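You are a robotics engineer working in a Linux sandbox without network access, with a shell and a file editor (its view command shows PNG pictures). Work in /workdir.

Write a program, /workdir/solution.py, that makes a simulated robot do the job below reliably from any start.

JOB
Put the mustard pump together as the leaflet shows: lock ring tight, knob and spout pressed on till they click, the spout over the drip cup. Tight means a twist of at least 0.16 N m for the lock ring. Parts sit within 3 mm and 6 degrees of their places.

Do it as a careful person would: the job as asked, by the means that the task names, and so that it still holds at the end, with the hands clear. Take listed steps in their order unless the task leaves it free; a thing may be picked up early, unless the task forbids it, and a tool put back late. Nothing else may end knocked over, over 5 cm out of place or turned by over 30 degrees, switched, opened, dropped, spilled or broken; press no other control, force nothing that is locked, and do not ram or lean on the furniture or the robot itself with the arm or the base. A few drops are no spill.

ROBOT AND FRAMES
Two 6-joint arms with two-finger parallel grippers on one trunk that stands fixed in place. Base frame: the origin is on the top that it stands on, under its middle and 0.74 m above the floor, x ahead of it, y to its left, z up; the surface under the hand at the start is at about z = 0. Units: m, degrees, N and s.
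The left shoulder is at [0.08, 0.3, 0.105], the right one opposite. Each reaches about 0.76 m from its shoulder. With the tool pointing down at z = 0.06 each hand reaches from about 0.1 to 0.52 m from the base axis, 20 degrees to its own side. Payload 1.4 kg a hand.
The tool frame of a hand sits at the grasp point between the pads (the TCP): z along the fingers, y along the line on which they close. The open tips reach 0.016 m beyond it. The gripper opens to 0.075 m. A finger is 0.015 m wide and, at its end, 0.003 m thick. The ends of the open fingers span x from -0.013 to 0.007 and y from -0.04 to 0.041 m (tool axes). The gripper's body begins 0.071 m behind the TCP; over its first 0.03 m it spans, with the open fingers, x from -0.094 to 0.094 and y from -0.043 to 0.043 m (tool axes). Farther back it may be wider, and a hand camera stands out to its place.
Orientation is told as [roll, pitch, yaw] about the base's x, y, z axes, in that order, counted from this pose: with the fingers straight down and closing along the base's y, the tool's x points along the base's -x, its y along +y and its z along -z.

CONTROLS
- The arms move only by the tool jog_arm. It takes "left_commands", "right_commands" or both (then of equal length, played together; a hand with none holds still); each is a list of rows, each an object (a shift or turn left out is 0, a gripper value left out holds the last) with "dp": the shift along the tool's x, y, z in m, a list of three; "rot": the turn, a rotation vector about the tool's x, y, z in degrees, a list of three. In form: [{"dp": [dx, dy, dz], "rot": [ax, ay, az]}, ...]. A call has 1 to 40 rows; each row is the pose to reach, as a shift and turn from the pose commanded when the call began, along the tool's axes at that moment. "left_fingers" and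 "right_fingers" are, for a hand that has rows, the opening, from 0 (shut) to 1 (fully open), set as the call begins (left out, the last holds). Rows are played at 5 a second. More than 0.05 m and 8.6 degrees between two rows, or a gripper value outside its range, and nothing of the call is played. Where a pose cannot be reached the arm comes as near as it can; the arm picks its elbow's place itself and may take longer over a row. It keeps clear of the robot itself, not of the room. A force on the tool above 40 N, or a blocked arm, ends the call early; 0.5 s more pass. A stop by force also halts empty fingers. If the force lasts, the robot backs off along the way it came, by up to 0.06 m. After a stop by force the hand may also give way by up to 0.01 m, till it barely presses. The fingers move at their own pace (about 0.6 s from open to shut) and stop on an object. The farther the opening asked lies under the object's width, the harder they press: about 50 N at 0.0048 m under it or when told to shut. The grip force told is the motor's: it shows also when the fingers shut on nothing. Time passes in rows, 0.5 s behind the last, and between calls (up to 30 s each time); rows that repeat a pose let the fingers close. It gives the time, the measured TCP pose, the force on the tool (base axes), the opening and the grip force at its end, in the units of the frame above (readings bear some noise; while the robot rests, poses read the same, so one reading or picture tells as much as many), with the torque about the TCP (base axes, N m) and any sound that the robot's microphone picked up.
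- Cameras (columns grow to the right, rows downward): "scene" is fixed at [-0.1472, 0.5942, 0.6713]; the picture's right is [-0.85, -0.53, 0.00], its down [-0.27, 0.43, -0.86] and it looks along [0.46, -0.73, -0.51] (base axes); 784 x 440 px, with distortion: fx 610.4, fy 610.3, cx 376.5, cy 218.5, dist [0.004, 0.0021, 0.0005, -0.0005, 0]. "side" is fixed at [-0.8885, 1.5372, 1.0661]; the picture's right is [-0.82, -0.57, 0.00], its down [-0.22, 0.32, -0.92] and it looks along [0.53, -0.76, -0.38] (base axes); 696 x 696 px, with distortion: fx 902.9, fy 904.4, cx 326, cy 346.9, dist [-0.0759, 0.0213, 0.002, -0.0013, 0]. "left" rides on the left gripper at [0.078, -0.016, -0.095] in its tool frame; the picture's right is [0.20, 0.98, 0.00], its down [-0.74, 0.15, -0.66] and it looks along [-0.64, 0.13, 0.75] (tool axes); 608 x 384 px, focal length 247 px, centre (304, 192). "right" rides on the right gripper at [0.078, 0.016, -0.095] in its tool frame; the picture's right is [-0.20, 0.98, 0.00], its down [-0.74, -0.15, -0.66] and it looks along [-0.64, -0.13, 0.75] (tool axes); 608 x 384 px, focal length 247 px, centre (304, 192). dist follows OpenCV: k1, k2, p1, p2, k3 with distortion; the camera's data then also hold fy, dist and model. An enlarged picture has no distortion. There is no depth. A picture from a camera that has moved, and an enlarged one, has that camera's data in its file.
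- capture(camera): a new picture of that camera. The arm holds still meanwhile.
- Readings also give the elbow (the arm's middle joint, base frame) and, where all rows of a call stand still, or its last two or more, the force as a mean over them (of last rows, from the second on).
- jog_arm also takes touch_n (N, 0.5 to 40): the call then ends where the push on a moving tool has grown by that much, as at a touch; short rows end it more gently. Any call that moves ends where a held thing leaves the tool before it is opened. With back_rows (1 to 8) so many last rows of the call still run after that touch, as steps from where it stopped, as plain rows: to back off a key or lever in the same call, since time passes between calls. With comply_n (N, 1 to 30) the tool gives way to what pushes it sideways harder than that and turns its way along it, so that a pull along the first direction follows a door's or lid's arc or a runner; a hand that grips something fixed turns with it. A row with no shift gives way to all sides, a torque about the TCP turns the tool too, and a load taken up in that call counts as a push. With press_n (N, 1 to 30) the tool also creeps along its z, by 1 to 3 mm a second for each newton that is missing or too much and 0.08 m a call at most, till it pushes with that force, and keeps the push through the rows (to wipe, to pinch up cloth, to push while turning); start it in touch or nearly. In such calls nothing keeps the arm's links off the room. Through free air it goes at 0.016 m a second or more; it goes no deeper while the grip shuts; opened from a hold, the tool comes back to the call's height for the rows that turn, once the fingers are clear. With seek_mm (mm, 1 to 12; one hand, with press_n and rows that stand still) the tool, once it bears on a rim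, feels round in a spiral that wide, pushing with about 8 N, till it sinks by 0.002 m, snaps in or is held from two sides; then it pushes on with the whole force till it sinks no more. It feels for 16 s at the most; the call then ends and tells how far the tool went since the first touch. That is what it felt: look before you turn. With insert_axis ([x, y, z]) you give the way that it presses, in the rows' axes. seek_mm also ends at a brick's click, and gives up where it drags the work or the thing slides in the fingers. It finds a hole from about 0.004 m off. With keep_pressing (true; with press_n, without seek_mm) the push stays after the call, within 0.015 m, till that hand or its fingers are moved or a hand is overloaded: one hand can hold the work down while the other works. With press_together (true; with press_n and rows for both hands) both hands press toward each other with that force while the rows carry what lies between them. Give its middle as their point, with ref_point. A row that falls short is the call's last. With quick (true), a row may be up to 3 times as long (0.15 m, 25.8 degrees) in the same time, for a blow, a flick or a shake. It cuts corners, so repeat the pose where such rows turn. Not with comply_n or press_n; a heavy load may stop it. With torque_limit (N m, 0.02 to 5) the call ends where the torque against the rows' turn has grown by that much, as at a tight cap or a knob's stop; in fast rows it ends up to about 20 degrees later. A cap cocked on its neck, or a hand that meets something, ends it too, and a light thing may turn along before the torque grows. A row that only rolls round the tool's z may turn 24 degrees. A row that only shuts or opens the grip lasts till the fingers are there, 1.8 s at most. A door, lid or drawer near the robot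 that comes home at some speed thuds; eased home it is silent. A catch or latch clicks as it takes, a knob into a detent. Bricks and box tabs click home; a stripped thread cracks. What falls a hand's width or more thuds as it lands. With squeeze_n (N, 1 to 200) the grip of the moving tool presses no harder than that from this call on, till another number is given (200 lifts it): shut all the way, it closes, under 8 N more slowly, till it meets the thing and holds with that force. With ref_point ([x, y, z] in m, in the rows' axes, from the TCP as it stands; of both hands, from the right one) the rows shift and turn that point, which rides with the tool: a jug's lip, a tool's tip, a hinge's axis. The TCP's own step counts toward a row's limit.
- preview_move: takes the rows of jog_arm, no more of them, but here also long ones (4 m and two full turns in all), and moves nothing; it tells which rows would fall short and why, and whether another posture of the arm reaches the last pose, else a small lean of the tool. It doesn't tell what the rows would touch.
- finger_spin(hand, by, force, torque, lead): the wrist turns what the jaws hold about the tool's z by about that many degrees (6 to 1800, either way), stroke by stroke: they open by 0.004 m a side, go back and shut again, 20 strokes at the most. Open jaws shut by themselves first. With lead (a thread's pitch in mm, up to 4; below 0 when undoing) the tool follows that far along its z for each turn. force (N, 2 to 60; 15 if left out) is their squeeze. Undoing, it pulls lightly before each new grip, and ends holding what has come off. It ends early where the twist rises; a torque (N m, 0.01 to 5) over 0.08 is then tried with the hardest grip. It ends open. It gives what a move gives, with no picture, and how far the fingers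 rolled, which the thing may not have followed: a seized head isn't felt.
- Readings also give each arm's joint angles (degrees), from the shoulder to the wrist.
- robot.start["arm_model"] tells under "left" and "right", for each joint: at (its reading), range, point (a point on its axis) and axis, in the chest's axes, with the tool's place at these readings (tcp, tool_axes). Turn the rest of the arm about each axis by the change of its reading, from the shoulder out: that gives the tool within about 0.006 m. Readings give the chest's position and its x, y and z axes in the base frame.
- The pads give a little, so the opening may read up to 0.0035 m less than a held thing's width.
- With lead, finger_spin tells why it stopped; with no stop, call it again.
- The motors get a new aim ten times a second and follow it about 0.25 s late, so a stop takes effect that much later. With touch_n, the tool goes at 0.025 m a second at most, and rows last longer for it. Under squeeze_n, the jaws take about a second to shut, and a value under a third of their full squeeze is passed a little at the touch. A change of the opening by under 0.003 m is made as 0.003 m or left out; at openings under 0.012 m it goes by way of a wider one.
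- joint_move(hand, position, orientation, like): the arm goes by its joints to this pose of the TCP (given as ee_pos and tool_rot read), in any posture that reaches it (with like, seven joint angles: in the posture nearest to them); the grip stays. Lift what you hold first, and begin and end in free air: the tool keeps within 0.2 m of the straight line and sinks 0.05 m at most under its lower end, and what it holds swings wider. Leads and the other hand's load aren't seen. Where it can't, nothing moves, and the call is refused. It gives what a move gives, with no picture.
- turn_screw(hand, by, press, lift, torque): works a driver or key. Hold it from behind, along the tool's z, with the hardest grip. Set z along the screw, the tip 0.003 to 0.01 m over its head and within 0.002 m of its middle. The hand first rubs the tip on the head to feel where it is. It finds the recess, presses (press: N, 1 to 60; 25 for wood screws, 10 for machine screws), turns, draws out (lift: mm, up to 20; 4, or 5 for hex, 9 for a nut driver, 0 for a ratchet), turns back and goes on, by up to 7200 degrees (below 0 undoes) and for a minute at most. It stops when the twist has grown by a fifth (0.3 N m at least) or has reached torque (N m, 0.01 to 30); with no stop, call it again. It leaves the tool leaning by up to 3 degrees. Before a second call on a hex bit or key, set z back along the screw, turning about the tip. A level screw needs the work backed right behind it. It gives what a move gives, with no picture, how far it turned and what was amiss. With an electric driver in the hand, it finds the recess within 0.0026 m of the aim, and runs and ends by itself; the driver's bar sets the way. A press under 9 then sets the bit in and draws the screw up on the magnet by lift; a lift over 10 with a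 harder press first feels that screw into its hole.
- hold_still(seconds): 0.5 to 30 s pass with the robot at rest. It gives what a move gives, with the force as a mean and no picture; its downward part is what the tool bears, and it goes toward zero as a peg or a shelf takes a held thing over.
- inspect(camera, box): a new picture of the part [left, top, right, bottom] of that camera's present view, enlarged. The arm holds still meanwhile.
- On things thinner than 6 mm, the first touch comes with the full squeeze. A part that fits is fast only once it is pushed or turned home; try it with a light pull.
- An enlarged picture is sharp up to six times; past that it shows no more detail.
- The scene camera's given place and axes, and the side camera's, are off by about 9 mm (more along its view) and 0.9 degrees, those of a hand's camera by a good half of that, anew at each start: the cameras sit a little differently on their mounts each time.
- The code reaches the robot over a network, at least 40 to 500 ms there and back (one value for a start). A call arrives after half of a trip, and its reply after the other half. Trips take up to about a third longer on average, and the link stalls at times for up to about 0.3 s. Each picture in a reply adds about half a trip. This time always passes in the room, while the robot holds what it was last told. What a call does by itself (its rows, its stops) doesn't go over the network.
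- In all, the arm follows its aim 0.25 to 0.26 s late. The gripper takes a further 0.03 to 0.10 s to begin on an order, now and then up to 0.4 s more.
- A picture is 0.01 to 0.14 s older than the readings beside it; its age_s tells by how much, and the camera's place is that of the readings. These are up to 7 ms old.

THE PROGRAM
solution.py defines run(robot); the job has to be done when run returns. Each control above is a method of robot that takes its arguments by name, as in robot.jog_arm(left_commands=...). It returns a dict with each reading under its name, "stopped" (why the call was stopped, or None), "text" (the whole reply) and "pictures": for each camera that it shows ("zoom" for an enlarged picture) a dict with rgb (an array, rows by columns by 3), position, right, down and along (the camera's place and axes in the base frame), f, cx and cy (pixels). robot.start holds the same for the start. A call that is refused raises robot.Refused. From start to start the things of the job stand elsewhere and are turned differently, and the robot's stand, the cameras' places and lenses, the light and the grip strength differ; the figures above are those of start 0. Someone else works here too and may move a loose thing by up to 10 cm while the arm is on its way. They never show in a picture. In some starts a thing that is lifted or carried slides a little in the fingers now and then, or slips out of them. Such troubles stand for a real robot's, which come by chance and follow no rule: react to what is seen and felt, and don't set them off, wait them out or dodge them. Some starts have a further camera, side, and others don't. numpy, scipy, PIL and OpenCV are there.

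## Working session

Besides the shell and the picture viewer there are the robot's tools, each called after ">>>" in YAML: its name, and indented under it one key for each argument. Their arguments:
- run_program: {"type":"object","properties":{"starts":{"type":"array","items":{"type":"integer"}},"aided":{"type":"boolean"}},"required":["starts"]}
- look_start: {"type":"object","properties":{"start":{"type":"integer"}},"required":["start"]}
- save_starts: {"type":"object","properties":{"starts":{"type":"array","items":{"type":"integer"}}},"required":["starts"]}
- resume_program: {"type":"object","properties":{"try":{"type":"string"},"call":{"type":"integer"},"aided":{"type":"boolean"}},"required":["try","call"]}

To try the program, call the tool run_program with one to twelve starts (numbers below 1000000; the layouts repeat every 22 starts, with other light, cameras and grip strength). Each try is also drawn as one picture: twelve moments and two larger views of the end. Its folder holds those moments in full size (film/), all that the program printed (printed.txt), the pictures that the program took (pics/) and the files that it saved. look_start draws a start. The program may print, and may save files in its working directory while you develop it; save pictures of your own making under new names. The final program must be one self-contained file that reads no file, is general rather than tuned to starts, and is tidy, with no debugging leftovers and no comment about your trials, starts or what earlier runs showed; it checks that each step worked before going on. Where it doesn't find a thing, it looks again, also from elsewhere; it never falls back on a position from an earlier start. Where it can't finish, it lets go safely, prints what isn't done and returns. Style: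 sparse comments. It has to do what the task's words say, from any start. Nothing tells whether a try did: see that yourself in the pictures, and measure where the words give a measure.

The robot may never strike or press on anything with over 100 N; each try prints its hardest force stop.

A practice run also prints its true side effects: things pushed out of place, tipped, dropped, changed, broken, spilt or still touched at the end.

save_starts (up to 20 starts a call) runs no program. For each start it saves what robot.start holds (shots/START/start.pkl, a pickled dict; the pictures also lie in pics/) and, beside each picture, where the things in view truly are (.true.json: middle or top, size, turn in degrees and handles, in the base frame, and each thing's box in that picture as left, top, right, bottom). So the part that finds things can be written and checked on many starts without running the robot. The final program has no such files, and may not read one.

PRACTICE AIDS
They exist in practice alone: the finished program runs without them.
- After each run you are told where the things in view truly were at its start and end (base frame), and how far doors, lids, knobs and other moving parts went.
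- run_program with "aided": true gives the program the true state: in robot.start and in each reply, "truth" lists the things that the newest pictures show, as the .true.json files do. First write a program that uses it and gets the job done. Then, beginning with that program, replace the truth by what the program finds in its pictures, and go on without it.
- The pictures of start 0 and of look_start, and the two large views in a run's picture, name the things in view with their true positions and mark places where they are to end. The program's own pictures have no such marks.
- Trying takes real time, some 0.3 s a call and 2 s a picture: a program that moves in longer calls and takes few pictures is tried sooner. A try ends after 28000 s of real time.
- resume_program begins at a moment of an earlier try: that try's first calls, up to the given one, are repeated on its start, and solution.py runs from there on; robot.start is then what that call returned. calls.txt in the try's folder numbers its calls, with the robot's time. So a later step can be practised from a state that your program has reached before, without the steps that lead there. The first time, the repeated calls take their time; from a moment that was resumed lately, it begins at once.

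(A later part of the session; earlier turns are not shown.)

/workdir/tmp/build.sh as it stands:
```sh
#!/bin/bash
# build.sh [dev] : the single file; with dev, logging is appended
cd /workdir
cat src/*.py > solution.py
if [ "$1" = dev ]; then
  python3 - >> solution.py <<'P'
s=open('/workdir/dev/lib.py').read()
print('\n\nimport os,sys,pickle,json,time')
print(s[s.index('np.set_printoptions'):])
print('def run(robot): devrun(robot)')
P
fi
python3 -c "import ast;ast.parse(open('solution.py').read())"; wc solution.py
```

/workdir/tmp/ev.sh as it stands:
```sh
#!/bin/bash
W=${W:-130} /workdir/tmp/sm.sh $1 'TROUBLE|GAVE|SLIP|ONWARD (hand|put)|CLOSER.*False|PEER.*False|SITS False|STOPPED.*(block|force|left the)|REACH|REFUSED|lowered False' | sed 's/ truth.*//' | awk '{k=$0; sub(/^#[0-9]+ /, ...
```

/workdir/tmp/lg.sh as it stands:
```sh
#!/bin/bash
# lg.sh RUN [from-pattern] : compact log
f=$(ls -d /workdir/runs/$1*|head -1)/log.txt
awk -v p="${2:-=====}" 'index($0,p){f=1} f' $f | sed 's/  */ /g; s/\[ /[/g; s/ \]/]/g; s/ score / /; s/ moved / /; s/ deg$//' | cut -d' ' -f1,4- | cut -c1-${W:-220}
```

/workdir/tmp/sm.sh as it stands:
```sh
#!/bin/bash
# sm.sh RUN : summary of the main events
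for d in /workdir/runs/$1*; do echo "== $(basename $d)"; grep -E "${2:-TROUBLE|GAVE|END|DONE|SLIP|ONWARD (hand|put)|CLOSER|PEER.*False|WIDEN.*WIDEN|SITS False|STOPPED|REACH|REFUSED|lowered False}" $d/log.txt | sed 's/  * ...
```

```bash
cd /workdir && grep -v "def cu\|close_ups\|'confirm'" runs/054_start29/solution.py > solution.py; cat solution.py; sed -n 569,573p runs/053_start29/calls.txt
```

```text
exec(open('/workdir/dev/lib.py').read())
def run(robot):
    tap=Tap(robot); instrument(tap,True); trace(tap); job=load('/workdir/runs/053_start29/s_held432.pkl',tap)
    room=job.room; room.read(robot.start); tap.n=571
    for a in room.arms: a.held=None; a.adrift=True; a.aim=a.q
    room.forget(SPRING)
    job.finder.look_on_well(SPRING)
    tap.log('RES',SPRING in room.belief and fmt(room.pose(SPRING)))
    if SPRING in room.belief: job.fit(SPRING)
    job.withdraw()
569 1370.0 s jog_arm
570 1370.2 s capture
571 1370.8 s inspect
572 1372.6 s jog_arm
573 1373.9 s jog_arm
```

>>> resume_program:
  try: "053_start29"
  call: 571
  aided: true

```text
start 29: the program ran to its end; ended at 1560 s after 75 calls; force stops 0; side effects: none; picture: runs/055_start29/film.png
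truly, at the start (base frame, m): drip cup middle [0.477, -0.441, 0.028], turned -61.0 degrees; pump lid middle [0.463, 0.118, 0.029], turned -19.0 degrees; pump barrel middle [0.305, 0.049, 0.076], turned 117.0 degrees; valve ball middle [0.29, -0.27, 0.03], turned 90.0 degrees; pump spring middle [0.39, -0.03, 0.057], turned -90.0 degrees; pump plunger middle [0.505, -0.177, 0.052], turned -90.0 degrees; lock ring middle [0.254, -0.335, 0.024], turned -7.0 degrees; pump knob middle [0.37, -0.41, 0.028], turned -90.0 degrees; pump spout middle [0.494, -0.33, 0.021], turned -16.0 degrees; red napkin middle [0.481, 0.326, 0.018], its own corners [[0.499, 0.319, 0.008], [0.533, 0.245, 0.01], [0.459, 0.211, 0.001], [0.379, 0.428, 0.001]], 33% lying open; mustard well middle [0.34, -0.155, 0.077], turned -90.0 degrees; blue drying board middle [0.375, -0.155, 0.019], turned -90.0 degrees; blue peg tin middle [0.27, 0.39, 0.015], turned -90.0 degrees; pump leaflet middle [0.659, -0.151, 0.133], turned -90.0 degrees; green fry carton middle [0.37, 0.59, 0.012], turned -90.0 degrees; yellow t-shirt middle [0.341, -0.632, 0.032], its own corners (two of the hem, then the upper outer ends) [[0.345, -0.711, 0.001], [0.337, -0.639, 0.001], [0.439, -0.583, 0.001], [0.264, -0.687, 0.001]], the middle of its top edge [0.363, -0.548, 0.005], 21% lying open
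truly, at the end (base frame, m): drip cup middle [0.33, -0.115, 0.04], turned -1.0 degrees; pump lid middle [0.431, -0.141, 0.151], turned -105.0 degrees; pump barrel middle [0.447, -0.145, 0.112], turned 78.0 degrees; valve ball middle [0.447, -0.146, 0.061], turned 173.0 degrees; pump spring middle [0.446, -0.145, 0.104], turned 4.0 degrees; pump plunger middle [0.512, -0.179, 0.052], turned -88.0 degrees; lock ring middle [0.254, -0.335, 0.024], turned -7.0 degrees; pump knob middle [0.37, -0.41, 0.028], turned -90.0 degrees; pump spout middle [0.494, -0.33, 0.021], turned -16.0 degrees; yellow t-shirt middle [0.341, -0.632, 0.032], its own corners (two of the hem, then the upper outer ends) [[0.345, -0.711, 0.001], [0.337, -0.639, 0.001], [0.439, -0.583, 0.001], [0.264, -0.687, 0.001]], the middle of its top edge [0.363, -0.548, 0.005], 21% lying open; green fry carton middle [0.37, 0.59, 0.012], turned -90.0 degrees; pizza box lid flap middle [0.285, 0.675, 0.002], turned to 0.0 degrees (shut 90.0, open 0.0); red fry carton middle [0.21, 0.59, 0.012], turned -90.0 degrees; pizza box left lid wing middle [0.393, 0.785, 0.002], turned to 0.0 degrees (shut 90.0, open 0.0); blue peg tin middle [0.27, 0.39, 0.015], turned -90.0 degrees; pizza box lid middle [0.285, 0.788, 0.002], turned to 0.0 degrees (shut 90.0, open 0.0)
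truly, parts that move: pizza box lid flap turns from 90 (shut) to 0 (open) degrees: 0 at the start, 0 to 0 on the way, 0 at the end; pizza box left lid wing turns from 90 (shut) to 0 (open) degrees: 0 at the start, 0 to 0 on the way, 0 at the end; pizza box lid turns from 90 (shut) to 0 (open) degrees: 0 at the start, 0 to 0 on the way, 0 at the end
```

```bash
cd /workdir && tmp/build.sh dev
```

```text
  2444  15843 129501 solution.py
```

>>> run_program:
  starts: [201,203,205,208,211,213,216,219]
  aided: false

```text
start 201: the program ran to its end; ended at 1111 s after 517 calls; force stops 0; side effects: none; picture: runs/056_start201/film.png
truly, at the start (base frame, m): drip cup middle [0.5, -0.265, 0.028], turned 77.0 degrees; pump lid middle [0.461, 0.231, 0.029], turned -175.0 degrees; pump barrel middle [0.191, -0.026, 0.064], turned -102.0 degrees; valve ball middle [0.29, -0.17, 0.03], turned 90.0 degrees; pump spring middle [0.39, 0.07, 0.057], turned -90.0 degrees; pump plunger middle [0.516, -0.147, 0.052], turned -64.0 degrees; lock ring middle [0.202, -0.222, 0.018], turned 97.0 degrees; pump knob middle [0.469, -0.342, 0.028], turned 57.0 degrees; pump spout middle [0.388, -0.225, 0.051], turned -90.0 degrees; red napkin middle [0.481, 0.426, 0.018], its own corners [[0.499, 0.419, 0.008], [0.533, 0.345, 0.01], [0.459, 0.311, 0.001], [0.379, 0.528, 0.001]], 33% lying open; clothes peg middle [0.26, 0.395, 0.006], turned -90.0 degrees; mustard well middle [0.34, -0.055, 0.077], turned -90.0 degrees; blue peg tin middle [0.27, 0.49, 0.015], turned -90.0 degrees; yellow t-shirt middle [0.341, -0.532, 0.032], its own corners (two of the hem, then the upper outer ends) [[0.345, -0.611, 0.001], [0.337, -0.539, 0.001], [0.439, -0.483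, 0.001], [0.264, -0.587, 0.001]], the middle of its top edge [0.363, -0.448, 0.005], 21% lying open; blue drying board middle [0.375, -0.055, 0.019], turned -90.0 degrees; pump leaflet middle [0.648, -0.018, 0.133], turned -90.0 degrees
truly, at the end (base frame, m): drip cup middle [0.271, -0.055, 0.04], turned 72.0 degrees; pump lid middle [0.375, -0.054, 0.151], turned -90.0 degrees; pump barrel middle [0.393, -0.054, 0.112], turned -132.0 degrees; valve ball middle [0.393, -0.054, 0.061], turned 165.0 degrees; pump spring middle [0.393, -0.053, 0.104], turned -102.0 degrees; pump plunger middle [0.393, -0.054, 0.189], turned -52.0 degrees; lock ring middle [0.393, -0.054, 0.169], turned 95.0 degrees; pump knob middle [0.393, -0.054, 0.232], turned 98.0 degrees; pump spout middle [0.303, -0.054, 0.19], turned -91.0 degrees; yellow t-shirt middle [0.341, -0.532, 0.032], its own corners (two of the hem, then the upper outer ends) [[0.345, -0.611, 0.001], [0.337, -0.539, 0.001], [0.439, -0.483, 0.001], [0.264, -0.587, 0.001]], the middle of its top edge [0.363, -0.448, 0.005], 21% lying open; green fry carton middle [0.37, 0.69, 0.012], turned -90.0 degrees; blue peg tin middle [0.27, 0.49, 0.015], turned -90.0 degrees; red napkin middle [0.481, 0.426, 0.018], its own corners [[0.499, 0.419, 0.008], [0.533, 0.345, 0.01], [0.459, 0.311, 0.001], [0.379, 0.528, 0.001]], 33% lying open; red fry carton middle [0.21, 0.69, 0.012], turned -90.0 degrees; pizza box lid flap middle [0.285, 0.775, 0.002], turned to 0.0 degrees (shut 90.0, open 0.0); clothes peg middle [0.26, 0.395, 0.006], turned -90.0 degrees
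truly, parts that move: pizza box lid flap turns from 90 (shut) to 0 (open) degrees: 0 at the start, 0 to 0 on the way, 0 at the end
left []

start 203: the program ran to its end; ended at 1332 s after 589 calls; force stops 0; side effects: none; picture: runs/056_start203/film.png
truly, at the start (base frame, m): drip cup middle [0.327, -0.351, 0.028], turned 124.0 degrees; pump lid middle [0.396, 0.05, 0.029], turned -80.0 degrees; pump barrel middle [0.248, -0.008, 0.076], turned -7.0 degrees; valve ball middle [0.24, -0.32, 0.03], turned 90.0 degrees; pump spring middle [0.34, -0.08, 0.057], turned -90.0 degrees; pump plunger middle [0.46, -0.495, 0.052], turned 12.0 degrees; lock ring middle [0.226, -0.461, 0.024], turned 42.0 degrees; pump knob middle [0.331, -0.49, 0.028], turned 76.0 degrees; pump spout middle [0.475, -0.346, 0.019], turned 0.0 degrees; red napkin middle [0.431, 0.276, 0.018], its own corners [[0.449, 0.269, 0.008], [0.483, 0.195, 0.01], [0.409, 0.161, 0.001], [0.329, 0.378, 0.001]], 33% lying open; blue peg tin middle [0.22, 0.34, 0.015], turned -90.0 degrees; clothes peg middle [0.21, 0.245, 0.006], turned -90.0 degrees; yellow t-shirt middle [0.291, -0.682, 0.032], its own corners (two of the hem, then the upper outer ends) [[0.295, -0.761, 0.001], [0.287, -0.689, 0.001], [0.389, -0.633, 0.001], [0.214, -0.737, 0.001]], the middle of its top edge [0.313, -0.598, 0.005], 21% lying open; green fry carton middle [0.32, 0.54, 0.012], turned -90.0 degrees; mustard well middle [0.29, -0.205, 0.077], turned -90.0 degrees; blue drying board middle [0.325, -0.205, 0.019], turned -90.0 degrees
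truly, at the end (base frame, m): drip cup middle [0.221, -0.205, 0.04], turned -46.0 degrees; pump lid middle [0.326, -0.205, 0.151], turned -91.0 degrees; pump barrel middle [0.344, -0.205, 0.112], turned -50.0 degrees; valve ball middle [0.344, -0.205, 0.061], turned 165.0 degrees; pump spring middle [0.345, -0.205, 0.104], turned -83.0 degrees; pump plunger middle [0.344, -0.205, 0.189], turned 56.0 degrees; lock ring middle [0.344, -0.205, 0.169], turned 104.0 degrees; pump knob middle [0.344, -0.205, 0.233], turned 135.0 degrees; pump spout middle [0.253, -0.204, 0.19], turned -91.0 degrees; yellow t-shirt middle [0.291, -0.682, 0.032], its own corners (two of the hem, then the upper outer ends) [[0.295, -0.761, 0.001], [0.287, -0.689, 0.001], [0.389, -0.633, 0.001], [0.214, -0.737, 0.001]], the middle of its top edge [0.313, -0.598, 0.005], 21% lying open; green fry carton middle [0.32, 0.54, 0.012], turned -90.0 degrees; blue peg tin middle [0.22, 0.34, 0.015], turned -90.0 degrees; red napkin middle [0.431, 0.276, 0.018], its own corners [[0.449, 0.269, 0.008], [0.483, 0.195, 0.01], [0.409, 0.161, 0.001], [0.329, 0.378, 0.001]], 33% lying open; mustard well middle [0.29, -0.205, 0.077], turned -90.0 degrees; blue drying board middle [0.325, -0.205, 0.019], turned -90.0 degrees
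truly, parts that move: pizza box left lid wing turns from 90 (shut) to 0 (open) degrees: 0 at the start, 0 to 0 on the way, 0 at the end; pizza box lid flap turns from 90 (shut) to 0 (open) degrees: 0 at the start, 0 to 0 on the way, 0 at the end; pizza box lid turns from 90 (shut) to 0 (open) degrees: 0 at the start, 0 to 0 on the way, 0 at the end; pizza box left back ear turns from 90 (shut) to 0 (open) degrees: 0 at the start, 0 to 0 on the way, 0 at the end
left []

start 205: the program ran to its end; ended at 1039 s after 527 calls; force stops 0; side effects: none; picture: runs/056_start205/film.png
truly, at the start (base frame, m): drip cup middle [0.477, -0.441, 0.028], turned -61.0 degrees; pump lid middle [0.463, 0.118, 0.029], turned -19.0 degrees; pump barrel middle [0.305, 0.049, 0.076], turned 117.0 degrees; valve ball middle [0.29, -0.27, 0.03], turned 90.0 degrees; pump spring middle [0.39, -0.03, 0.057], turned -90.0 degrees; pump plunger middle [0.505, -0.177, 0.052], turned -90.0 degrees; lock ring middle [0.254, -0.335, 0.024], turned -7.0 degrees; pump knob middle [0.37, -0.41, 0.028], turned -90.0 degrees; pump spout middle [0.494, -0.33, 0.021], turned -16.0 degrees; red napkin middle [0.481, 0.326, 0.018], its own corners [[0.499, 0.319, 0.008], [0.533, 0.245, 0.01], [0.459, 0.211, 0.001], [0.379, 0.428, 0.001]], 33% lying open; mustard well middle [0.34, -0.155, 0.077], turned -90.0 degrees; clothes peg middle [0.26, 0.295, 0.006], turned -90.0 degrees; blue drying board middle [0.375, -0.155, 0.019], turned -90.0 degrees; blue peg tin middle [0.27, 0.39, 0.015], turned -90.0 degrees; pump leaflet middle [0.659, -0.151, 0.133], turned -90.0 degrees; green fry carton middle [0.37, 0.59, 0.012], turned -90.0 degrees
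truly, at the end (base frame, m): drip cup middle [0.271, -0.154, 0.04], turned -141.0 degrees; pump lid middle [0.376, -0.156, 0.151], turned -90.0 degrees; pump barrel middle [0.394, -0.156, 0.112], turned 88.0 degrees; valve ball middle [0.394, -0.156, 0.061], turned 137.0 degrees; pump spring middle [0.394, -0.156, 0.104], turned -75.0 degrees; pump plunger middle [0.394, -0.156, 0.189], turned -145.0 degrees; lock ring middle [0.394, -0.155, 0.169], turned 20.0 degrees; pump knob middle [0.394, -0.156, 0.233], turned -38.0 degrees; pump spout middle [0.303, -0.155, 0.19], turned -91.0 degrees; green fry carton middle [0.37, 0.59, 0.012], turned -90.0 degrees; yellow t-shirt middle [0.341, -0.632, 0.032], its own corners (two of the hem, then the upper outer ends) [[0.345, -0.711, 0.001], [0.337, -0.639, 0.001], [0.439, -0.583, 0.001], [0.264, -0.687, 0.001]], the middle of its top edge [0.363, -0.548, 0.005], 21% lying open; pizza box lid flap middle [0.285, 0.675, 0.002], turned to 0.0 degrees (shut 90.0, open 0.0); red fry carton middle [0.21, 0.59, 0.012], turned -90.0 degrees; pizza box left lid wing middle [0.393, 0.785, 0.002], turned to 0.0 degrees (shut 90.0, open 0.0); blue peg tin middle [0.27, 0.39, 0.015], turned -90.0 degrees; pizza box lid middle [0.285, 0.788, 0.002], turned to 0.0 degrees (shut 90.0, open 0.0)
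truly, parts that move: pizza box lid flap turns from 90 (shut) to 0 (open) degrees: 0 at the start, 0 to 0 on the way, 0 at the end; pizza box left lid wing turns from 90 (shut) to 0 (open) degrees: 0 at the start, 0 to 0 on the way, 0 at the end; pizza box lid turns from 90 (shut) to 0 (open) degrees: 0 at the start, 0 to 0 on the way, 0 at the end
left []

start 208: the program ran to its end; ended at 1072 s after 522 calls; force stops 0; side effects: none; picture: runs/056_start208/film.png
truly, at the start (base frame, m): drip cup middle [0.403, -0.399, 0.028], turned -108.0 degrees; pump lid middle [0.38, 0.051, 0.029], turned -85.0 degrees; pump barrel middle [0.088, -0.065, 0.018], turned -84.0 degrees; valve ball middle [0.24, -0.32, 0.03], turned 90.0 degrees; pump spring middle [0.34, -0.08, 0.057], turned -90.0 degrees; pump plunger middle [0.459, -0.566, 0.01], turned -6.0 degrees; lock ring middle [0.268, -0.514, 0.021], turned 149.0 degrees; pump knob middle [0.467, -0.334, 0.028], turned 104.0 degrees; pump spout middle [0.333, -0.325, 0.021], turned 103.0 degrees; red napkin middle [0.431, 0.276, 0.018], its own corners [[0.449, 0.269, 0.008], [0.483, 0.195, 0.01], [0.409, 0.161, 0.001], [0.329, 0.378, 0.001]], 33% lying open; mustard well middle [0.29, -0.205, 0.077], turned -90.0 degrees; blue drying board middle [0.325, -0.205, 0.019], turned -90.0 degrees; blue peg tin middle [0.22, 0.34, 0.015], turned -90.0 degrees; pump leaflet middle [0.61, -0.205, 0.133], turned -90.0 degrees; clothes peg middle [0.21, 0.245, 0.006], turned -90.0 degrees; green fry carton middle [0.32, 0.54, 0.012], turned -90.0 degrees
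truly, at the end (base frame, m): drip cup middle [0.221, -0.205, 0.04], turned 121.0 degrees; pump lid middle [0.325, -0.205, 0.151], turned -90.0 degrees; pump barrel middle [0.343, -0.205, 0.112], turned 34.0 degrees; valve ball middle [0.343, -0.205, 0.061], turned 147.0 degrees; pump spring middle [0.344, -0.205, 0.104], turned -80.0 degrees; pump plunger middle [0.343, -0.205, 0.189], turned -147.0 degrees; lock ring middle [0.343, -0.205, 0.169], turned -155.0 degrees; pump knob middle [0.343, -0.205, 0.233], turned 123.0 degrees; pump spout middle [0.252, -0.204, 0.19], turned -91.0 degrees; green fry carton middle [0.32, 0.54, 0.012], turned -90.0 degrees; yellow t-shirt middle [0.291, -0.682, 0.032], its own corners (two of the hem, then the upper outer ends) [[0.295, -0.761, 0.001], [0.287, -0.689, 0.001], [0.389, -0.633, 0.001], [0.214, -0.737, 0.001]], the middle of its top edge [0.313, -0.598, 0.005], 21% lying open; pizza box left lid wing middle [0.343, 0.735, 0.002], turned to 0.0 degrees (shut 90.0, open 0.0); pizza box lid flap middle [0.235, 0.625, 0.002], turned to 0.0 degrees (shut 90.0, open 0.0); pizza box lid middle [0.235, 0.738, 0.002], turned to 0.0 degrees (shut 90.0, open 0.0); red fry carton middle [0.16, 0.54, 0.012], turned -90.0 degrees; pizza box left back ear middle [0.353, 0.857, 0.002], turned to 0.0 degrees (shut 90.0, open 0.0)
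truly, parts that move: pizza box left lid wing turns from 90 (shut) to 0 (open) degrees: 0 at the start, 0 to 0 on the way, 0 at the end; pizza box lid flap turns from 90 (shut) to 0 (open) degrees: 0 at the start, 0 to 0 on the way, 0 at the end; pizza box lid turns from 90 (shut) to 0 (open) degrees: 0 at the start, 0 to 0 on the way, 0 at the end; pizza box left back ear turns from 90 (shut) to 0 (open) degrees: 0 at the start, 0 to 0 on the way, 0 at the end
left []

start 211: the program ran to its end; ended at 1011 s after 487 calls; force stops 0; side effects: none; picture: runs/056_start211/film.png
truly, at the start (base frame, m): drip cup middle [0.446, -0.484, 0.028], turned -54.0 degrees; pump lid middle [0.383, 0.036, 0.029], turned -2.0 degrees; pump barrel middle [0.242, -0.005, 0.076], turned -34.0 degrees; valve ball middle [0.29, -0.32, 0.03], turned 90.0 degrees; pump spring middle [0.39, -0.08, 0.057], turned -90.0 degrees; pump plunger middle [0.371, -0.395, 0.052], turned 107.0 degrees; lock ring middle [0.204, -0.377, 0.018], turned -34.0 degrees; pump knob middle [0.44, -0.399, 0.028], turned -118.0 degrees; pump spout middle [0.523, -0.448, 0.02], turned 0.0 degrees; red napkin middle [0.481, 0.276, 0.018], its own corners [[0.499, 0.269, 0.008], [0.533, 0.195, 0.01], [0.459, 0.161, 0.001], [0.379, 0.378, 0.001]], 33% lying open; blue peg tin middle [0.27, 0.34, 0.015], turned -90.0 degrees; clothes peg middle [0.26, 0.245, 0.006], turned -90.0 degrees; yellow t-shirt middle [0.341, -0.682, 0.032], its own corners (two of the hem, then the upper outer ends) [[0.345, -0.761, 0.001], [0.337, -0.689, 0.001], [0.439, -0.633, 0.001], [0.264, -0.737, 0.001]], the middle of its top edge [0.363, -0.598, 0.005], 21% lying open; green fry carton middle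 [0.37, 0.54, 0.012], turned -90.0 degrees; red fry carton middle [0.21, 0.54, 0.012], turned -90.0 degrees; mustard well middle [0.34, -0.206, 0.077], turned -89.0 degrees
truly, at the end (base frame, m): drip cup middle [0.271, -0.207, 0.04], turned -20.0 degrees; pump lid middle [0.376, -0.205, 0.151], turned -90.0 degrees; pump barrel middle [0.394, -0.205, 0.112], turned -85.0 degrees; valve ball middle [0.394, -0.205, 0.061], turned 75.0 degrees; pump spring middle [0.394, -0.205, 0.104], turned -96.0 degrees; pump plunger middle [0.394, -0.205, 0.189], turned 146.0 degrees; lock ring middle [0.394, -0.205, 0.169], turned 179.0 degrees; pump knob middle [0.394, -0.205, 0.233], turned -78.0 degrees; pump spout middle [0.303, -0.205, 0.19], turned -91.0 degrees; green fry carton middle [0.37, 0.54, 0.012], turned -90.0 degrees; yellow t-shirt middle [0.341, -0.682, 0.032], its own corners (two of the hem, then the upper outer ends) [[0.345, -0.761, 0.001], [0.337, -0.689, 0.001], [0.439, -0.633, 0.001], [0.264, -0.737, 0.001]], the middle of its top edge [0.363, -0.598, 0.005], 21% lying open; red fry carton middle [0.21, 0.54, 0.012], turned -90.0 degrees; blue peg tin middle [0.27, 0.34, 0.015], turned -90.0 degrees; red napkin middle [0.481, 0.276, 0.018], its own corners [[0.499, 0.269, 0.008], [0.533, 0.195, 0.01], [0.459, 0.161, 0.001], [0.379, 0.378, 0.001]], 33% lying open; mustard well middle [0.341, -0.206, 0.077], turned -89.0 degrees; clothes peg middle [0.26, 0.245, 0.006], turned -90.0 degrees
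truly, parts that move: pizza box lid turns from 90 (shut) to 0 (open) degrees: 0 at the start, 0 to 0 on the way, 0 at the end; pizza box lid flap turns from 90 (shut) to 0 (open) degrees: 0 at the start, 0 to 0 on the way, 0 at the end; pizza box left lid wing turns from 90 (shut) to 0 (open) degrees: 0 at the start, 0 to 0 on the way, 0 at the end
left []

start 213: the program ran to its end; ended at 1143 s after 476 calls; force stops 0; side effects: none; picture: runs/056_start213/film.png
truly, at the start (base frame, m): drip cup middle [0.445, -0.365, 0.028], turned -44.0 degrees; pump lid middle [0.345, 0.037, 0.029], turned 165.0 degrees; pump barrel middle [0.152, -0.066, 0.064], turned -124.0 degrees; valve ball middle [0.24, -0.32, 0.03], turned 90.0 degrees; pump spring middle [0.34, -0.08, 0.057], turned -90.0 degrees; pump plunger middle [0.354, -0.416, 0.052], turned -159.0 degrees; lock ring middle [0.189, -0.394, 0.024], turned 26.0 degrees; pump knob middle [0.444, -0.588, 0.016], turned 99.0 degrees; pump spout middle [0.338, -0.375, 0.051], turned -90.0 degrees; red napkin middle [0.431, 0.276, 0.018], its own corners [[0.449, 0.269, 0.008], [0.483, 0.195, 0.01], [0.409, 0.161, 0.001], [0.329, 0.378, 0.001]], 33% lying open; blue peg tin middle [0.22, 0.34, 0.015], turned -90.0 degrees; yellow t-shirt middle [0.291, -0.682, 0.032], its own corners (two of the hem, then the upper outer ends) [[0.295, -0.761, 0.001], [0.287, -0.689, 0.001], [0.389, -0.633, 0.001], [0.214, -0.737, 0.001]], the middle of its top edge [0.313, -0.598, 0.005], 21% lying open; green fry carton middle [0.32, 0.54, 0.012], turned -90.0 degrees; mustard well middle [0.29, -0.205, 0.077], turned -90.0 degrees; blue drying board middle [0.325, -0.205, 0.019], turned -90.0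 degrees
truly, at the end (base frame, m): drip cup middle [0.22, -0.206, 0.04], turned 26.0 degrees; pump lid middle [0.325, -0.205, 0.151], turned -90.0 degrees; pump barrel middle [0.343, -0.205, 0.112], turned 157.0 degrees; valve ball middle [0.343, -0.205, 0.061], turned 156.0 degrees; pump spring middle [0.342, -0.206, 0.104], turned -80.0 degrees; pump plunger middle [0.343, -0.204, 0.189], turned -138.0 degrees; lock ring middle [0.343, -0.205, 0.169], turned -16.0 degrees; pump knob middle [0.343, -0.204, 0.232], turned 70.0 degrees; pump spout middle [0.253, -0.203, 0.19], turned -92.0 degrees; yellow t-shirt middle [0.291, -0.682, 0.032], its own corners (two of the hem, then the upper outer ends) [[0.295, -0.761, 0.001], [0.287, -0.689, 0.001], [0.389, -0.633, 0.001], [0.214, -0.737, 0.001]], the middle of its top edge [0.313, -0.598, 0.005], 21% lying open; red napkin middle [0.431, 0.276, 0.018], its own corners [[0.449, 0.269, 0.008], [0.483, 0.195, 0.01], [0.409, 0.161, 0.001], [0.329, 0.378, 0.001]], 33% lying open; blue peg tin middle [0.22, 0.34, 0.015], turned -90.0 degrees; mustard well middle [0.29, -0.205, 0.077], turned -90.0 degrees; clothes peg middle [0.21, 0.245, 0.006], turned -90.0 degrees
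truly, parts that move: pizza box lid flap turns from 90 (shut) to 0 (open) degrees: 0 at the start, 0 to 0 on the way, 0 at the end; pizza box lid turns from 90 (shut) to 0 (open) degrees: 0 at the start, 0 to 0 on the way, 0 at the end; pizza box left lid wing turns from 90 (shut) to 0 (open) degrees: 0 at the start, 0 to 0 on the way, 0 at the end; pizza box left back ear turns from 90 (shut) to 0 (open) degrees: 0 at the start, 0 to 0 on the way, 0 at the end
left []

start 216: the program ran to its end; ended at 1358 s after 552 calls; force stops 0; side effects: none; picture: runs/056_start216/film.png
truly, at the start (base frame, m): drip cup middle [0.391, -0.31, 0.028], turned -108.0 degrees; pump lid middle [0.373, 0.069, 0.029], turned -54.0 degrees; pump barrel middle [0.194, -0.011, 0.076], turned 136.0 degrees; valve ball middle [0.24, -0.32, 0.03], turned 90.0 degrees; pump spring middle [0.34, -0.08, 0.057], turned -90.0 degrees; pump plunger middle [0.444, -0.056, 0.052], turned -147.0 degrees; lock ring middle [0.153, -0.409, 0.018], turned 33.0 degrees; pump knob middle [0.285, -0.496, 0.028], turned -68.0 degrees; pump spout middle [0.297, -0.413, 0.021], turned -66.0 degrees; red napkin middle [0.431, 0.276, 0.018], its own corners [[0.449, 0.269, 0.008], [0.483, 0.195, 0.01], [0.409, 0.161, 0.001], [0.329, 0.378, 0.001]], 33% lying open; blue peg tin middle [0.22, 0.34, 0.015], turned -90.0 degrees; yellow t-shirt middle [0.291, -0.682, 0.032], its own corners (two of the hem, then the upper outer ends) [[0.295, -0.761, 0.001], [0.287, -0.689, 0.001], [0.389, -0.633, 0.001], [0.214, -0.737, 0.001]], the middle of its top edge [0.313, -0.598, 0.005], 21% lying open; clothes peg middle [0.21, 0.245, 0.006], turned -90.0 degrees; green fry carton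 middle [0.32, 0.54, 0.012], turned -90.0 degrees; mustard well middle [0.29, -0.205, 0.077], turned -90.0 degrees; blue drying board middle [0.325, -0.205, 0.019], turned -90.0 degrees
truly, at the end (base frame, m): drip cup middle [0.22, -0.205, 0.04], turned 136.0 degrees; pump lid middle [0.325, -0.206, 0.151], turned -90.0 degrees; pump barrel middle [0.343, -0.205, 0.112], turned 94.0 degrees; valve ball middle [0.343, -0.205, 0.061], turned 50.0 degrees; pump spring middle [0.343, -0.205, 0.104], turned -86.0 degrees; pump plunger middle [0.343, -0.205, 0.189], turned -149.0 degrees; lock ring middle [0.343, -0.206, 0.169], turned -129.0 degrees; pump knob middle [0.343, -0.205, 0.232], turned -9.0 degrees; pump spout middle [0.253, -0.205, 0.19], turned -91.0 degrees; green fry carton middle [0.32, 0.54, 0.012], turned -90.0 degrees; yellow t-shirt middle [0.291, -0.682, 0.032], its own corners (two of the hem, then the upper outer ends) [[0.295, -0.761, 0.001], [0.287, -0.689, 0.001], [0.389, -0.633, 0.001], [0.214, -0.737, 0.001]], the middle of its top edge [0.313, -0.598, 0.005], 21% lying open; pizza box left lid wing middle [0.343, 0.735, 0.002], turned to 0.0 degrees (shut 90.0, open 0.0); pizza box lid flap middle [0.235, 0.625, 0.002], turned to 0.0 degrees (shut 90.0, open 0.0); pizza box lid middle [0.235, 0.738, 0.002], turned to 0.0 degrees (shut 90.0, open 0.0); red fry carton middle [0.16, 0.54, 0.012], turned -90.0 degrees; blue peg tin middle [0.22, 0.34, 0.015], turned -90.0 degrees
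truly, parts that move: pizza box lid turns from 90 (shut) to 0 (open) degrees: 0 at the start, 0 to 0 on the way, 0 at the end; pizza box right lid wing turns from 90 (shut) to 0 (open) degrees: 0 at the start, 0 to 0 on the way, 0 at the end; pizza box left lid wing turns from 90 (shut) to 0 (open) degrees: 0 at the start, 0 to 0 on the way, 0 at the end; pizza box lid flap turns from 90 (shut) to 0 (open) degrees: 0 at the start, 0 to 0 on the way, 0 at the end; pizza box left back ear turns from 90 (shut) to 0 (open) degrees: 0 at the start, 0 to 0 on the way, 0 at the end
left []

start 219: the program ran to its end; ended at 1137 s after 539 calls; force stops 0; side effects: none; picture: runs/056_start219/film.png
truly, at the start (base frame, m): drip cup middle [0.371, -0.423, 0.028], turned 11.0 degrees; pump lid middle [0.45, 0.042, 0.029], turned 57.0 degrees; pump barrel middle [0.138, -0.069, 0.018], turned 90.0 degrees; valve ball middle [0.29, -0.32, 0.03], turned 90.0 degrees; pump spring middle [0.39, -0.08, 0.057], turned -90.0 degrees; pump plunger middle [0.511, -0.124, 0.052], turned -75.0 degrees; lock ring middle [0.272, -0.517, 0.02], turned -33.0 degrees; pump knob middle [0.356, -0.497, 0.028], turned 94.0 degrees; pump spout middle [0.411, -0.326, 0.021], turned -107.0 degrees; red napkin middle [0.481, 0.276, 0.018], its own corners [[0.499, 0.269, 0.008], [0.533, 0.195, 0.01], [0.459, 0.161, 0.001], [0.379, 0.378, 0.001]], 33% lying open; blue peg tin middle [0.27, 0.34, 0.015], turned -90.0 degrees; clothes peg middle [0.26, 0.245, 0.006], turned -90.0 degrees; mustard well middle [0.34, -0.209, 0.077], turned -88.0 degrees; blue drying board middle [0.375, -0.205, 0.019], turned -90.0 degrees; green fry carton middle [0.37, 0.54, 0.012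], turned -90.0 degrees; yellow t-shirt middle [0.341, -0.682, 0.032], its own corners (two of the hem, then the upper outer ends) [[0.345, -0.761, 0.001], [0.337, -0.689, 0.001], [0.439, -0.633, 0.001], [0.264, -0.737, 0.001]], the middle of its top edge [0.363, -0.598, 0.005], 21% lying open
truly, at the end (base frame, m): drip cup middle [0.271, -0.211, 0.04], turned 39.0 degrees; pump lid middle [0.375, -0.207, 0.151], turned -88.0 degrees; pump barrel middle [0.392, -0.206, 0.112], turned -8.0 degrees; valve ball middle [0.392, -0.207, 0.061], turned 130.0 degrees; pump spring middle [0.393, -0.207, 0.104], turned -91.0 degrees; pump plunger middle [0.393, -0.206, 0.189], turned -64.0 degrees; lock ring middle [0.393, -0.206, 0.169], turned 34.0 degrees; pump knob middle [0.393, -0.206, 0.233], turned 135.0 degrees; pump spout middle [0.303, -0.21, 0.19], turned -87.0 degrees; green fry carton middle [0.37, 0.54, 0.012], turned -90.0 degrees; yellow t-shirt middle [0.341, -0.682, 0.032], its own corners (two of the hem, then the upper outer ends) [[0.345, -0.761, 0.001], [0.337, -0.689, 0.001], [0.439, -0.633, 0.001], [0.264, -0.737, 0.001]], the middle of its top edge [0.363, -0.598, 0.005], 21% lying open; pizza box lid flap middle [0.285, 0.625, 0.002], turned to 0.0 degrees (shut 90.0, open 0.0); pizza box left lid wing middle [0.393, 0.735, 0.002], turned to 0.0 degrees (shut 90.0, open 0.0); red fry carton middle [0.21, 0.54, 0.012], turned -90.0 degrees; pizza box lid middle [0.285, 0.738, 0.002], turned to 0.0 degrees (shut 90.0, open 0.0); pizza box right lid wing middle [0.177, 0.735, 0.002], turned to 0.0 degrees (shut 90.0, open 0.0)
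truly, parts that move: pizza box lid flap turns from 90 (shut) to 0 (open) degrees: 0 at the start, 0 to 0 on the way, 0 at the end; pizza box left lid wing turns from 90 (shut) to 0 (open) degrees: 0 at the start, 0 to 0 on the way, 0 at the end; pizza box lid turns from 90 (shut) to 0 (open) degrees: 0 at the start, 0 to 0 on the way, 0 at the end; pizza box right lid wing turns from 90 (shut) to 0 (open) degrees: 0 at the start, 0 to 0 on the way, 0 at the end
left []
```

```bash
cd /workdir; W=170 tmp/ev.sh 056
```

```text
== 056_start201
#96 ONWARD put_down 5.4
#465 ONWARD hand_over 5.9
#517 t1111 c88
== 056_start203
#72 lowered False aside 2.2 h 3.7
#72 TROUBLE Failed the drip cup does not go in None
#80 SLIP [2.65 -1.63 3.03] .46/153 .81/141 ev 475
#90 TROUBLE Failed the drip cup can't be set in as it is held None
#93 ONWARD put_down 4.3
#134 lowered False aside 10.2 h 7.5
#134 TROUBLE Failed the drip cup does not go in None
#526 SLIP [.8 .23 -1.15] .82/112 .88/114 ev 262
#526 ONWARD hand_over 8.6
#575 STOPPED stopped in row 4 (left hand): the arm was blocked; the commanded pose is now the measured 
#589 t1332 c89
== 056_start205
#460 ONWARD hand_over 7.6
#527 t1039 c95
== 056_start208
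#130 ONWARD hand_over 4.6
#258 ONWARD hand_over 5.9
#467 ONWARD hand_over 8.2
#522 t1072 c95
== 056_start211
#427 ONWARD hand_over 8.4
#431 SLIP [2.23 2.24 -1.05] .76/129 .86/130 ev 55
#487 t1011 c84
== 056_start213
#372 ONWARD hand_over 7.7
#427 ONWARD hand_over 8.1
#476 t1143 c90
== 056_start216
#75 SLIP [-2.56 -1.77 .93] .52/244 .58/247 ev 146
#80 SLIP [3.14 .84 -5.4] .46/253 .76/259 ev 356
#85 TROUBLE Failed the lid can't be set in as it is held None
#88 ONWARD put_down 4.2
#112 STOPPED stopped in row 9 (right hand): the held thing left the tool; the commanded pose is now the
#112 TROUBLE Stopped the right arm was stopped: stopped in row 9 (right hand): the held thing left the tool; the commanded pose is now the measured one None
#157 SLIP [-1.6 -.85 .37] .52/246 .57/248 ev 89
#331 SLIP [-1.24 -3.41 5.49] .32/72 .63/75 ev 214
#496 ONWARD hand_over 7.8
#552 t1358 c98
== 056_start219
#425 ONWARD put_down 9.6
#473 STOPPED stopped in row 4 (left hand): the arm was blocked; the commanded pose is now the measured 
#475 STOPPED stopped in row 6 (left hand): the arm was blocked; the commanded pose is now the measured 
#477 STOPPED stopped in row 7 (left hand): the arm was blocked; the commanded pose is now the measured 
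   x2
#481 STOPPED stopped in row 8 (left hand): the arm was blocked; the commanded pose is now the measured 
   x2
#485 STOPPED stopped in row 21 (left hand): the arm was blocked; the commanded pose is now the measured
#493 SITS False aside 2.6 h .4
#534 REACH arm can: row 5 (row 5: joint 4 at its end (1 is at the shoulder); short by .007 m and .0 degrees)
#539 t1137 c88
```

View /workdir/runs/056_start216/film.png

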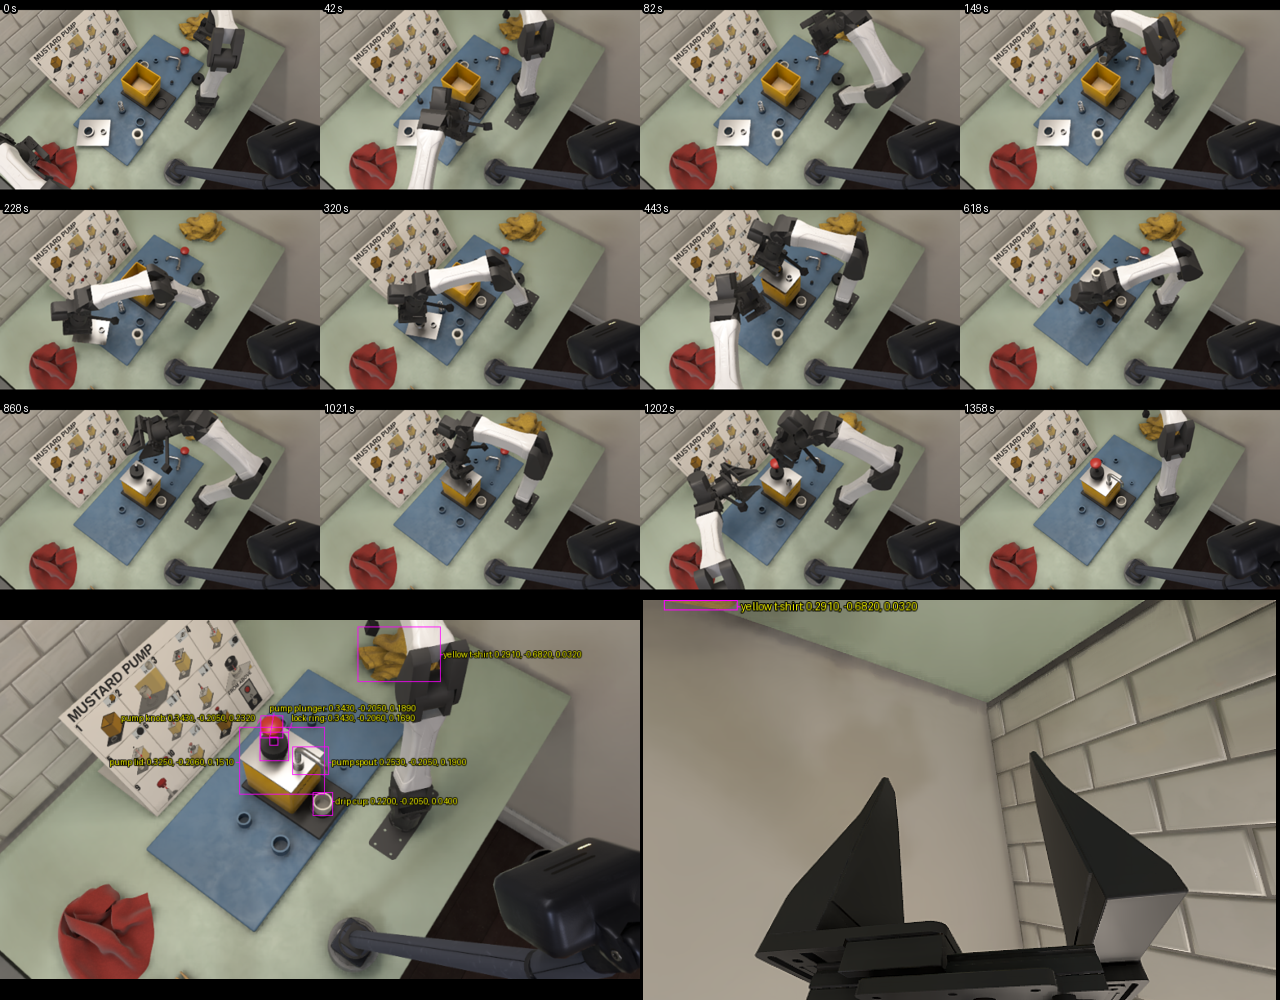

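```bash
cd /workdir && W=210 tmp/lg.sh 056_start203 | awk '{n=substr($1,2)+0} n>=36&&n<=160'
```

```text
#41 ===== drip cup
#41 GRASP drip cup right 0 tilt 7 [319.8 -357.0 12.6] yaw -0.3 lean 0.6
#42 travel r [-12 16 93 75 89 -2] [1.44 0.32 -2.22]
#47 obs r:well 0.91/72 3.3 | r:board 0.78/95 0.5 | r:well 0.91/72 0.3 | s:well 0.70/458 5.4 | r:p cup 0.87/181 0.5 | s:p cup 0.85/100 1.8
#47 settle r [-0.26 -0.18 1.19] off [0.1 -0.1 -0.2 0.1 -0.1 -0.]
#50 obs r:p cup 0.87/183 1.2
#50 settle r [-0.87 -0.01 0.37] off [0.2 0.1 -0.3 0.1 0.1 0.1]
#52 obs r:p cup 0.85/183 1.0
#52 grip r 40.3 17.2
#53 glide r z 93.1 [0.27 -0.03 -1.2] F [-2.6, -0.1, -1.6] T [-0.03, -0.03, 0.02]
#54 obs r:p cup 0.74/153 0.4
#54 SAVED s_held54
#54 ONWARD place 1.3
#56 travel r [52 -25 133 69 96 -97] [-0.03 0.84 2.03]
#57 travel l [29 -7 109 63 47 -74] [0.36 1.22 0.47]
#62 obs r:well 0.32!/181 2.3 | l:well 0.55/103 7.5 | s:well 0.64/163 1.6 | r:p cup 0.73/153 0.1 | l:p cup 0.32!/17 3.1 | s:p cup 0.80/23 4.5
#62 settle r [0.08 0.14 -0.08] off [-0.2 0.1 -0.2 0. -0. -0.3]
#64 obs r:well 0.34!/93 4.1 | l:well 0.65/94 1.7 | r:p cup 0.44!/153 0.0 | l:p cup 0.18!/34 1.7
#64 lower aside 1.0 h 12.1 end 0.0
#65 glide r z 59.1 [-1.12 -0.05 8.75] F [-4.5, 0.2, 8.5] T [-0.11, 0.02, -0.05]
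#67 glide r z 56.1 [-0.73 -1.76 11.13] F [-5.7, 0.6, 13.0] T [-0.14, 0.1, -0.04]
#69 glide r z 51.8 [-1.48 -1.35 13.4] F [-2.3, 0.1, 13.8] T [-0.21, 0.24, -0.02]
#71 glide r z 51.8 [-1.73 -1.32 12.63] F [-6.0, 0.3, 14.4] T [-0.28, 0.17, -0.03]
#72 lowered False aside 2.2 h 3.7
#72 TROUBLE Failed the drip cup does not go in None
#75 glide r z 78.1 [-0.79 -0.99 -1.35] F [1.3, 2.4, -0.7] T [-0.01, 0.02, 0.01]
#75 ONWARD place 2.8
#76 travel r [52 -25 133 69 96 -96] [-0.5 -0.87 -1.29]
#77 travel l [56 -33 141 25 85 12] [0.3 0.08 1.26]
#80 obs r:well 0.34!/171 3.2 | l:well 0.60/275 4.5 | s:well 0.69/154 0.6
#80 SLIP [2.65 -1.63 3.03] 0.46/153 0.81/141 ev 475
#81 obs r:p cup 0.79/142 0.4 | l:p cup 0.86/81 3.1 | s:p cup 0.87!/16 1.6
#81 settle r [-0.05 -0.45 -0.02] off [-0. -0.1 -0.1 0. -0.1 0.1]
#85 obs r:well 0.40!/19 2.3 | l:well 0.60/214 0.1 | l:p cup 0.88/96 1.4
#85 settle r [-0.28 0.16 -0.08] off [-0.1 0. -0.1 0.1 -0.2 -0.]
#88 obs r:well 0.30!/20 1.8 | l:well 0.59/215 0.2 | l:p cup 0.89/95 0.6
#88 settle r [-0.41 0.1 -0.] off [-0.1 -0. -0.1 0. -0.1 0.]
#90 obs r:well 0.27!/19 1.3 | l:well 0.61/215 0.1 | l:p cup 0.90/95 0.3
#90 TROUBLE Failed the drip cup can't be set in as it is held None
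#93 glide r z 79.6 [-2.05 -1.86 -1.53] F [0.1, -0.3, -2.3] T [0.03, -0.02, -0.05]
#93 ONWARD put_down 4.3
#95 travel r [-12 6 108 62 90 3] [-1.82 2.59 0.18]
#101 obs r:well 0.71/70 3.7 | r:board 0.98/36 0.4 | r:well 0.71/70 0.2 | s:well 0.71/458 0.7 | r:p cup 0.76/143 0.5 | s:p cup 0.82/84 1.6
#101 settle r [-0.66 -1.05 -0.93] off [-0.2 0.1 -0.2 -0. -0.1 -0.1]
#102 glide r z 41.5 [1.48 -0.67 3.18] F [2.3, 0.7, 3.7] T [0.01, 0.06, -0.01]
#104 grip r 53.3 0.0
#105 glide r z 94.8 [-1.37 -0.56 -2.33] F [-1.0, -0.6, -2.1] T [0.03, 0.02, 0.0]
#105 GRASP drip cup right 0 tilt 8 [316.2 -362.4 11.1] yaw -5.9 lean 0.0
#106 travel r [-19 14 97 74 86 26] [-1.16 0.17 0.35]
#111 obs r:well 0.71/44 1.5 | r:board 0.77/151 0.6 | r:well 0.70/44 0.2 | s:well 0.72/458 0.3 | r:p cup 0.86/180 3.3 | s:p cup 0.89/95 0.7
#111 settle r [0.21 -1.52 0.57] off [-0. 0.2 -0.2 -0.1 0. -0.]
#114 obs r:p cup 0.88/182 0.9
#114 settle r [0.23 -0.12 0.33] off [0.1 0.3 -0.2 0. 0.1 -0.]
#116 obs r:p cup 0.87/183 1.0
#116 grip r 40.1 17.0
#117 glide r z 92.4 [-0.68 -0.3 -2.81] F [1.1, -0.1, -0.4] T [-0.01, -0.01, -0.06]
#118 obs r:p cup 0.82/156 0.3
#118 SAVED s_held118
#118 ONWARD place 1.3
#120 travel r [52 -25 133 69 96 -96] [-0.03 1.07 -1.98]
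#121 travel l [37 -26 135 34 54 -76] [-1.78 1.14 -4.75]
#126 obs r:well 0.34!/177 2.5 | l:well 0.78/61 1.5 | s:well 0.64/151 0.5 | r:p cup 0.75/157 0.1 | s:p cup 0.87!/20 2.9
#126 settle r [-0.03 -0. 0.28] off [-0.1 -0. -0.2 -0. 0.1 0.1]
#128 obs r:well 0.42!/118 3.5 | l:well 0.69/65 0.4 | r:p cup 0.52/156 0.1
#128 lower aside 1.0 h 12.2 end 0.0
#129 glide r z 58.6 [0.62 -0.71 9.5] F [-1.8, 1.0, 10.4] T [0.03, 0.03, 0.03]
#131 glide r z 55.6 [5.03 0.15 12.09] F [-1.5, 1.6, 10.1] T [-0.01, 0.13, -0.06]
#133 glide r z 51.3 [7.22 0.23 15.77] F [-1.5, 1.8, 12.1] T [-0.13, 0.15, 0.01]
#134 lowered False aside 10.2 h 7.5
#134 TROUBLE Failed the drip cup does not go in None
#137 glide r z 77.9 [-1.19 -1.81 -0.77] F [0.8, -1.7, -0.3] T [-0.02, 0.0, 0.04]
#137 ONWARD place 2.8
#138 travel r [53 -25 133 69 96 -96] [-0.45 -2.43 -1.39]
#139 travel l [78 -29 140 22 97 -6] [0.51 -0.06 3.72]
#145 obs r:well 0.33!/168 2.9 | l:well 0.56/260 5.3 | s:well 0.67/123 0.4 | r:p cup 0.65/153 1.0 | l:p cup 0.86/84 2.8 | s:p cup 0.91!/18 1.9
#145 settle r [-0.39 -0.21 1.04] off [0.2 0. -0.1 -0. 0.2 0.1]
#149 obs r:well 0.61/106 4.1 | l:well 0.55/219 0.6 | r:p cup 0.73/150 0.3 | l:p cup 0.94/89 1.4
#149 settle r [-0.1 0.23 0.6] off [0.2 0. -0. -0.2 0.2 0.1]
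#154 obs r:well 0.54/171 0.3 | l:well 0.57/208 0.8 | r:p cup 0.74/151 0.3 | l:p cup 0.95/90 0.9
#154 settle r [-0.75 -0.02 -0.85] off [0.2 0. -0.1 -0.1 0.2 0.2]
#156 obs r:well 0.55/170 0.4 | l:well 0.57/203 0.5 | r:p cup 0.73/151 0.1 | l:p cup 0.96/90 0.8
#156 lower aside 0.6 h 11.0 end 0.0
#157 glide r z 57.7 [-1.96 -1.01 1.02] F [-0.9, -1.1, 1.5] T [0.08, 0.07, 0.08]
#158 glide r z 54.7 [-1.75 -0.91 3.81] F [0.6, 0.8, 5.2] T [0.02, 0.18, 0.0]
#158 lowered True aside 2.2 h -0.2
#160 grip r 53.3 0.1
```

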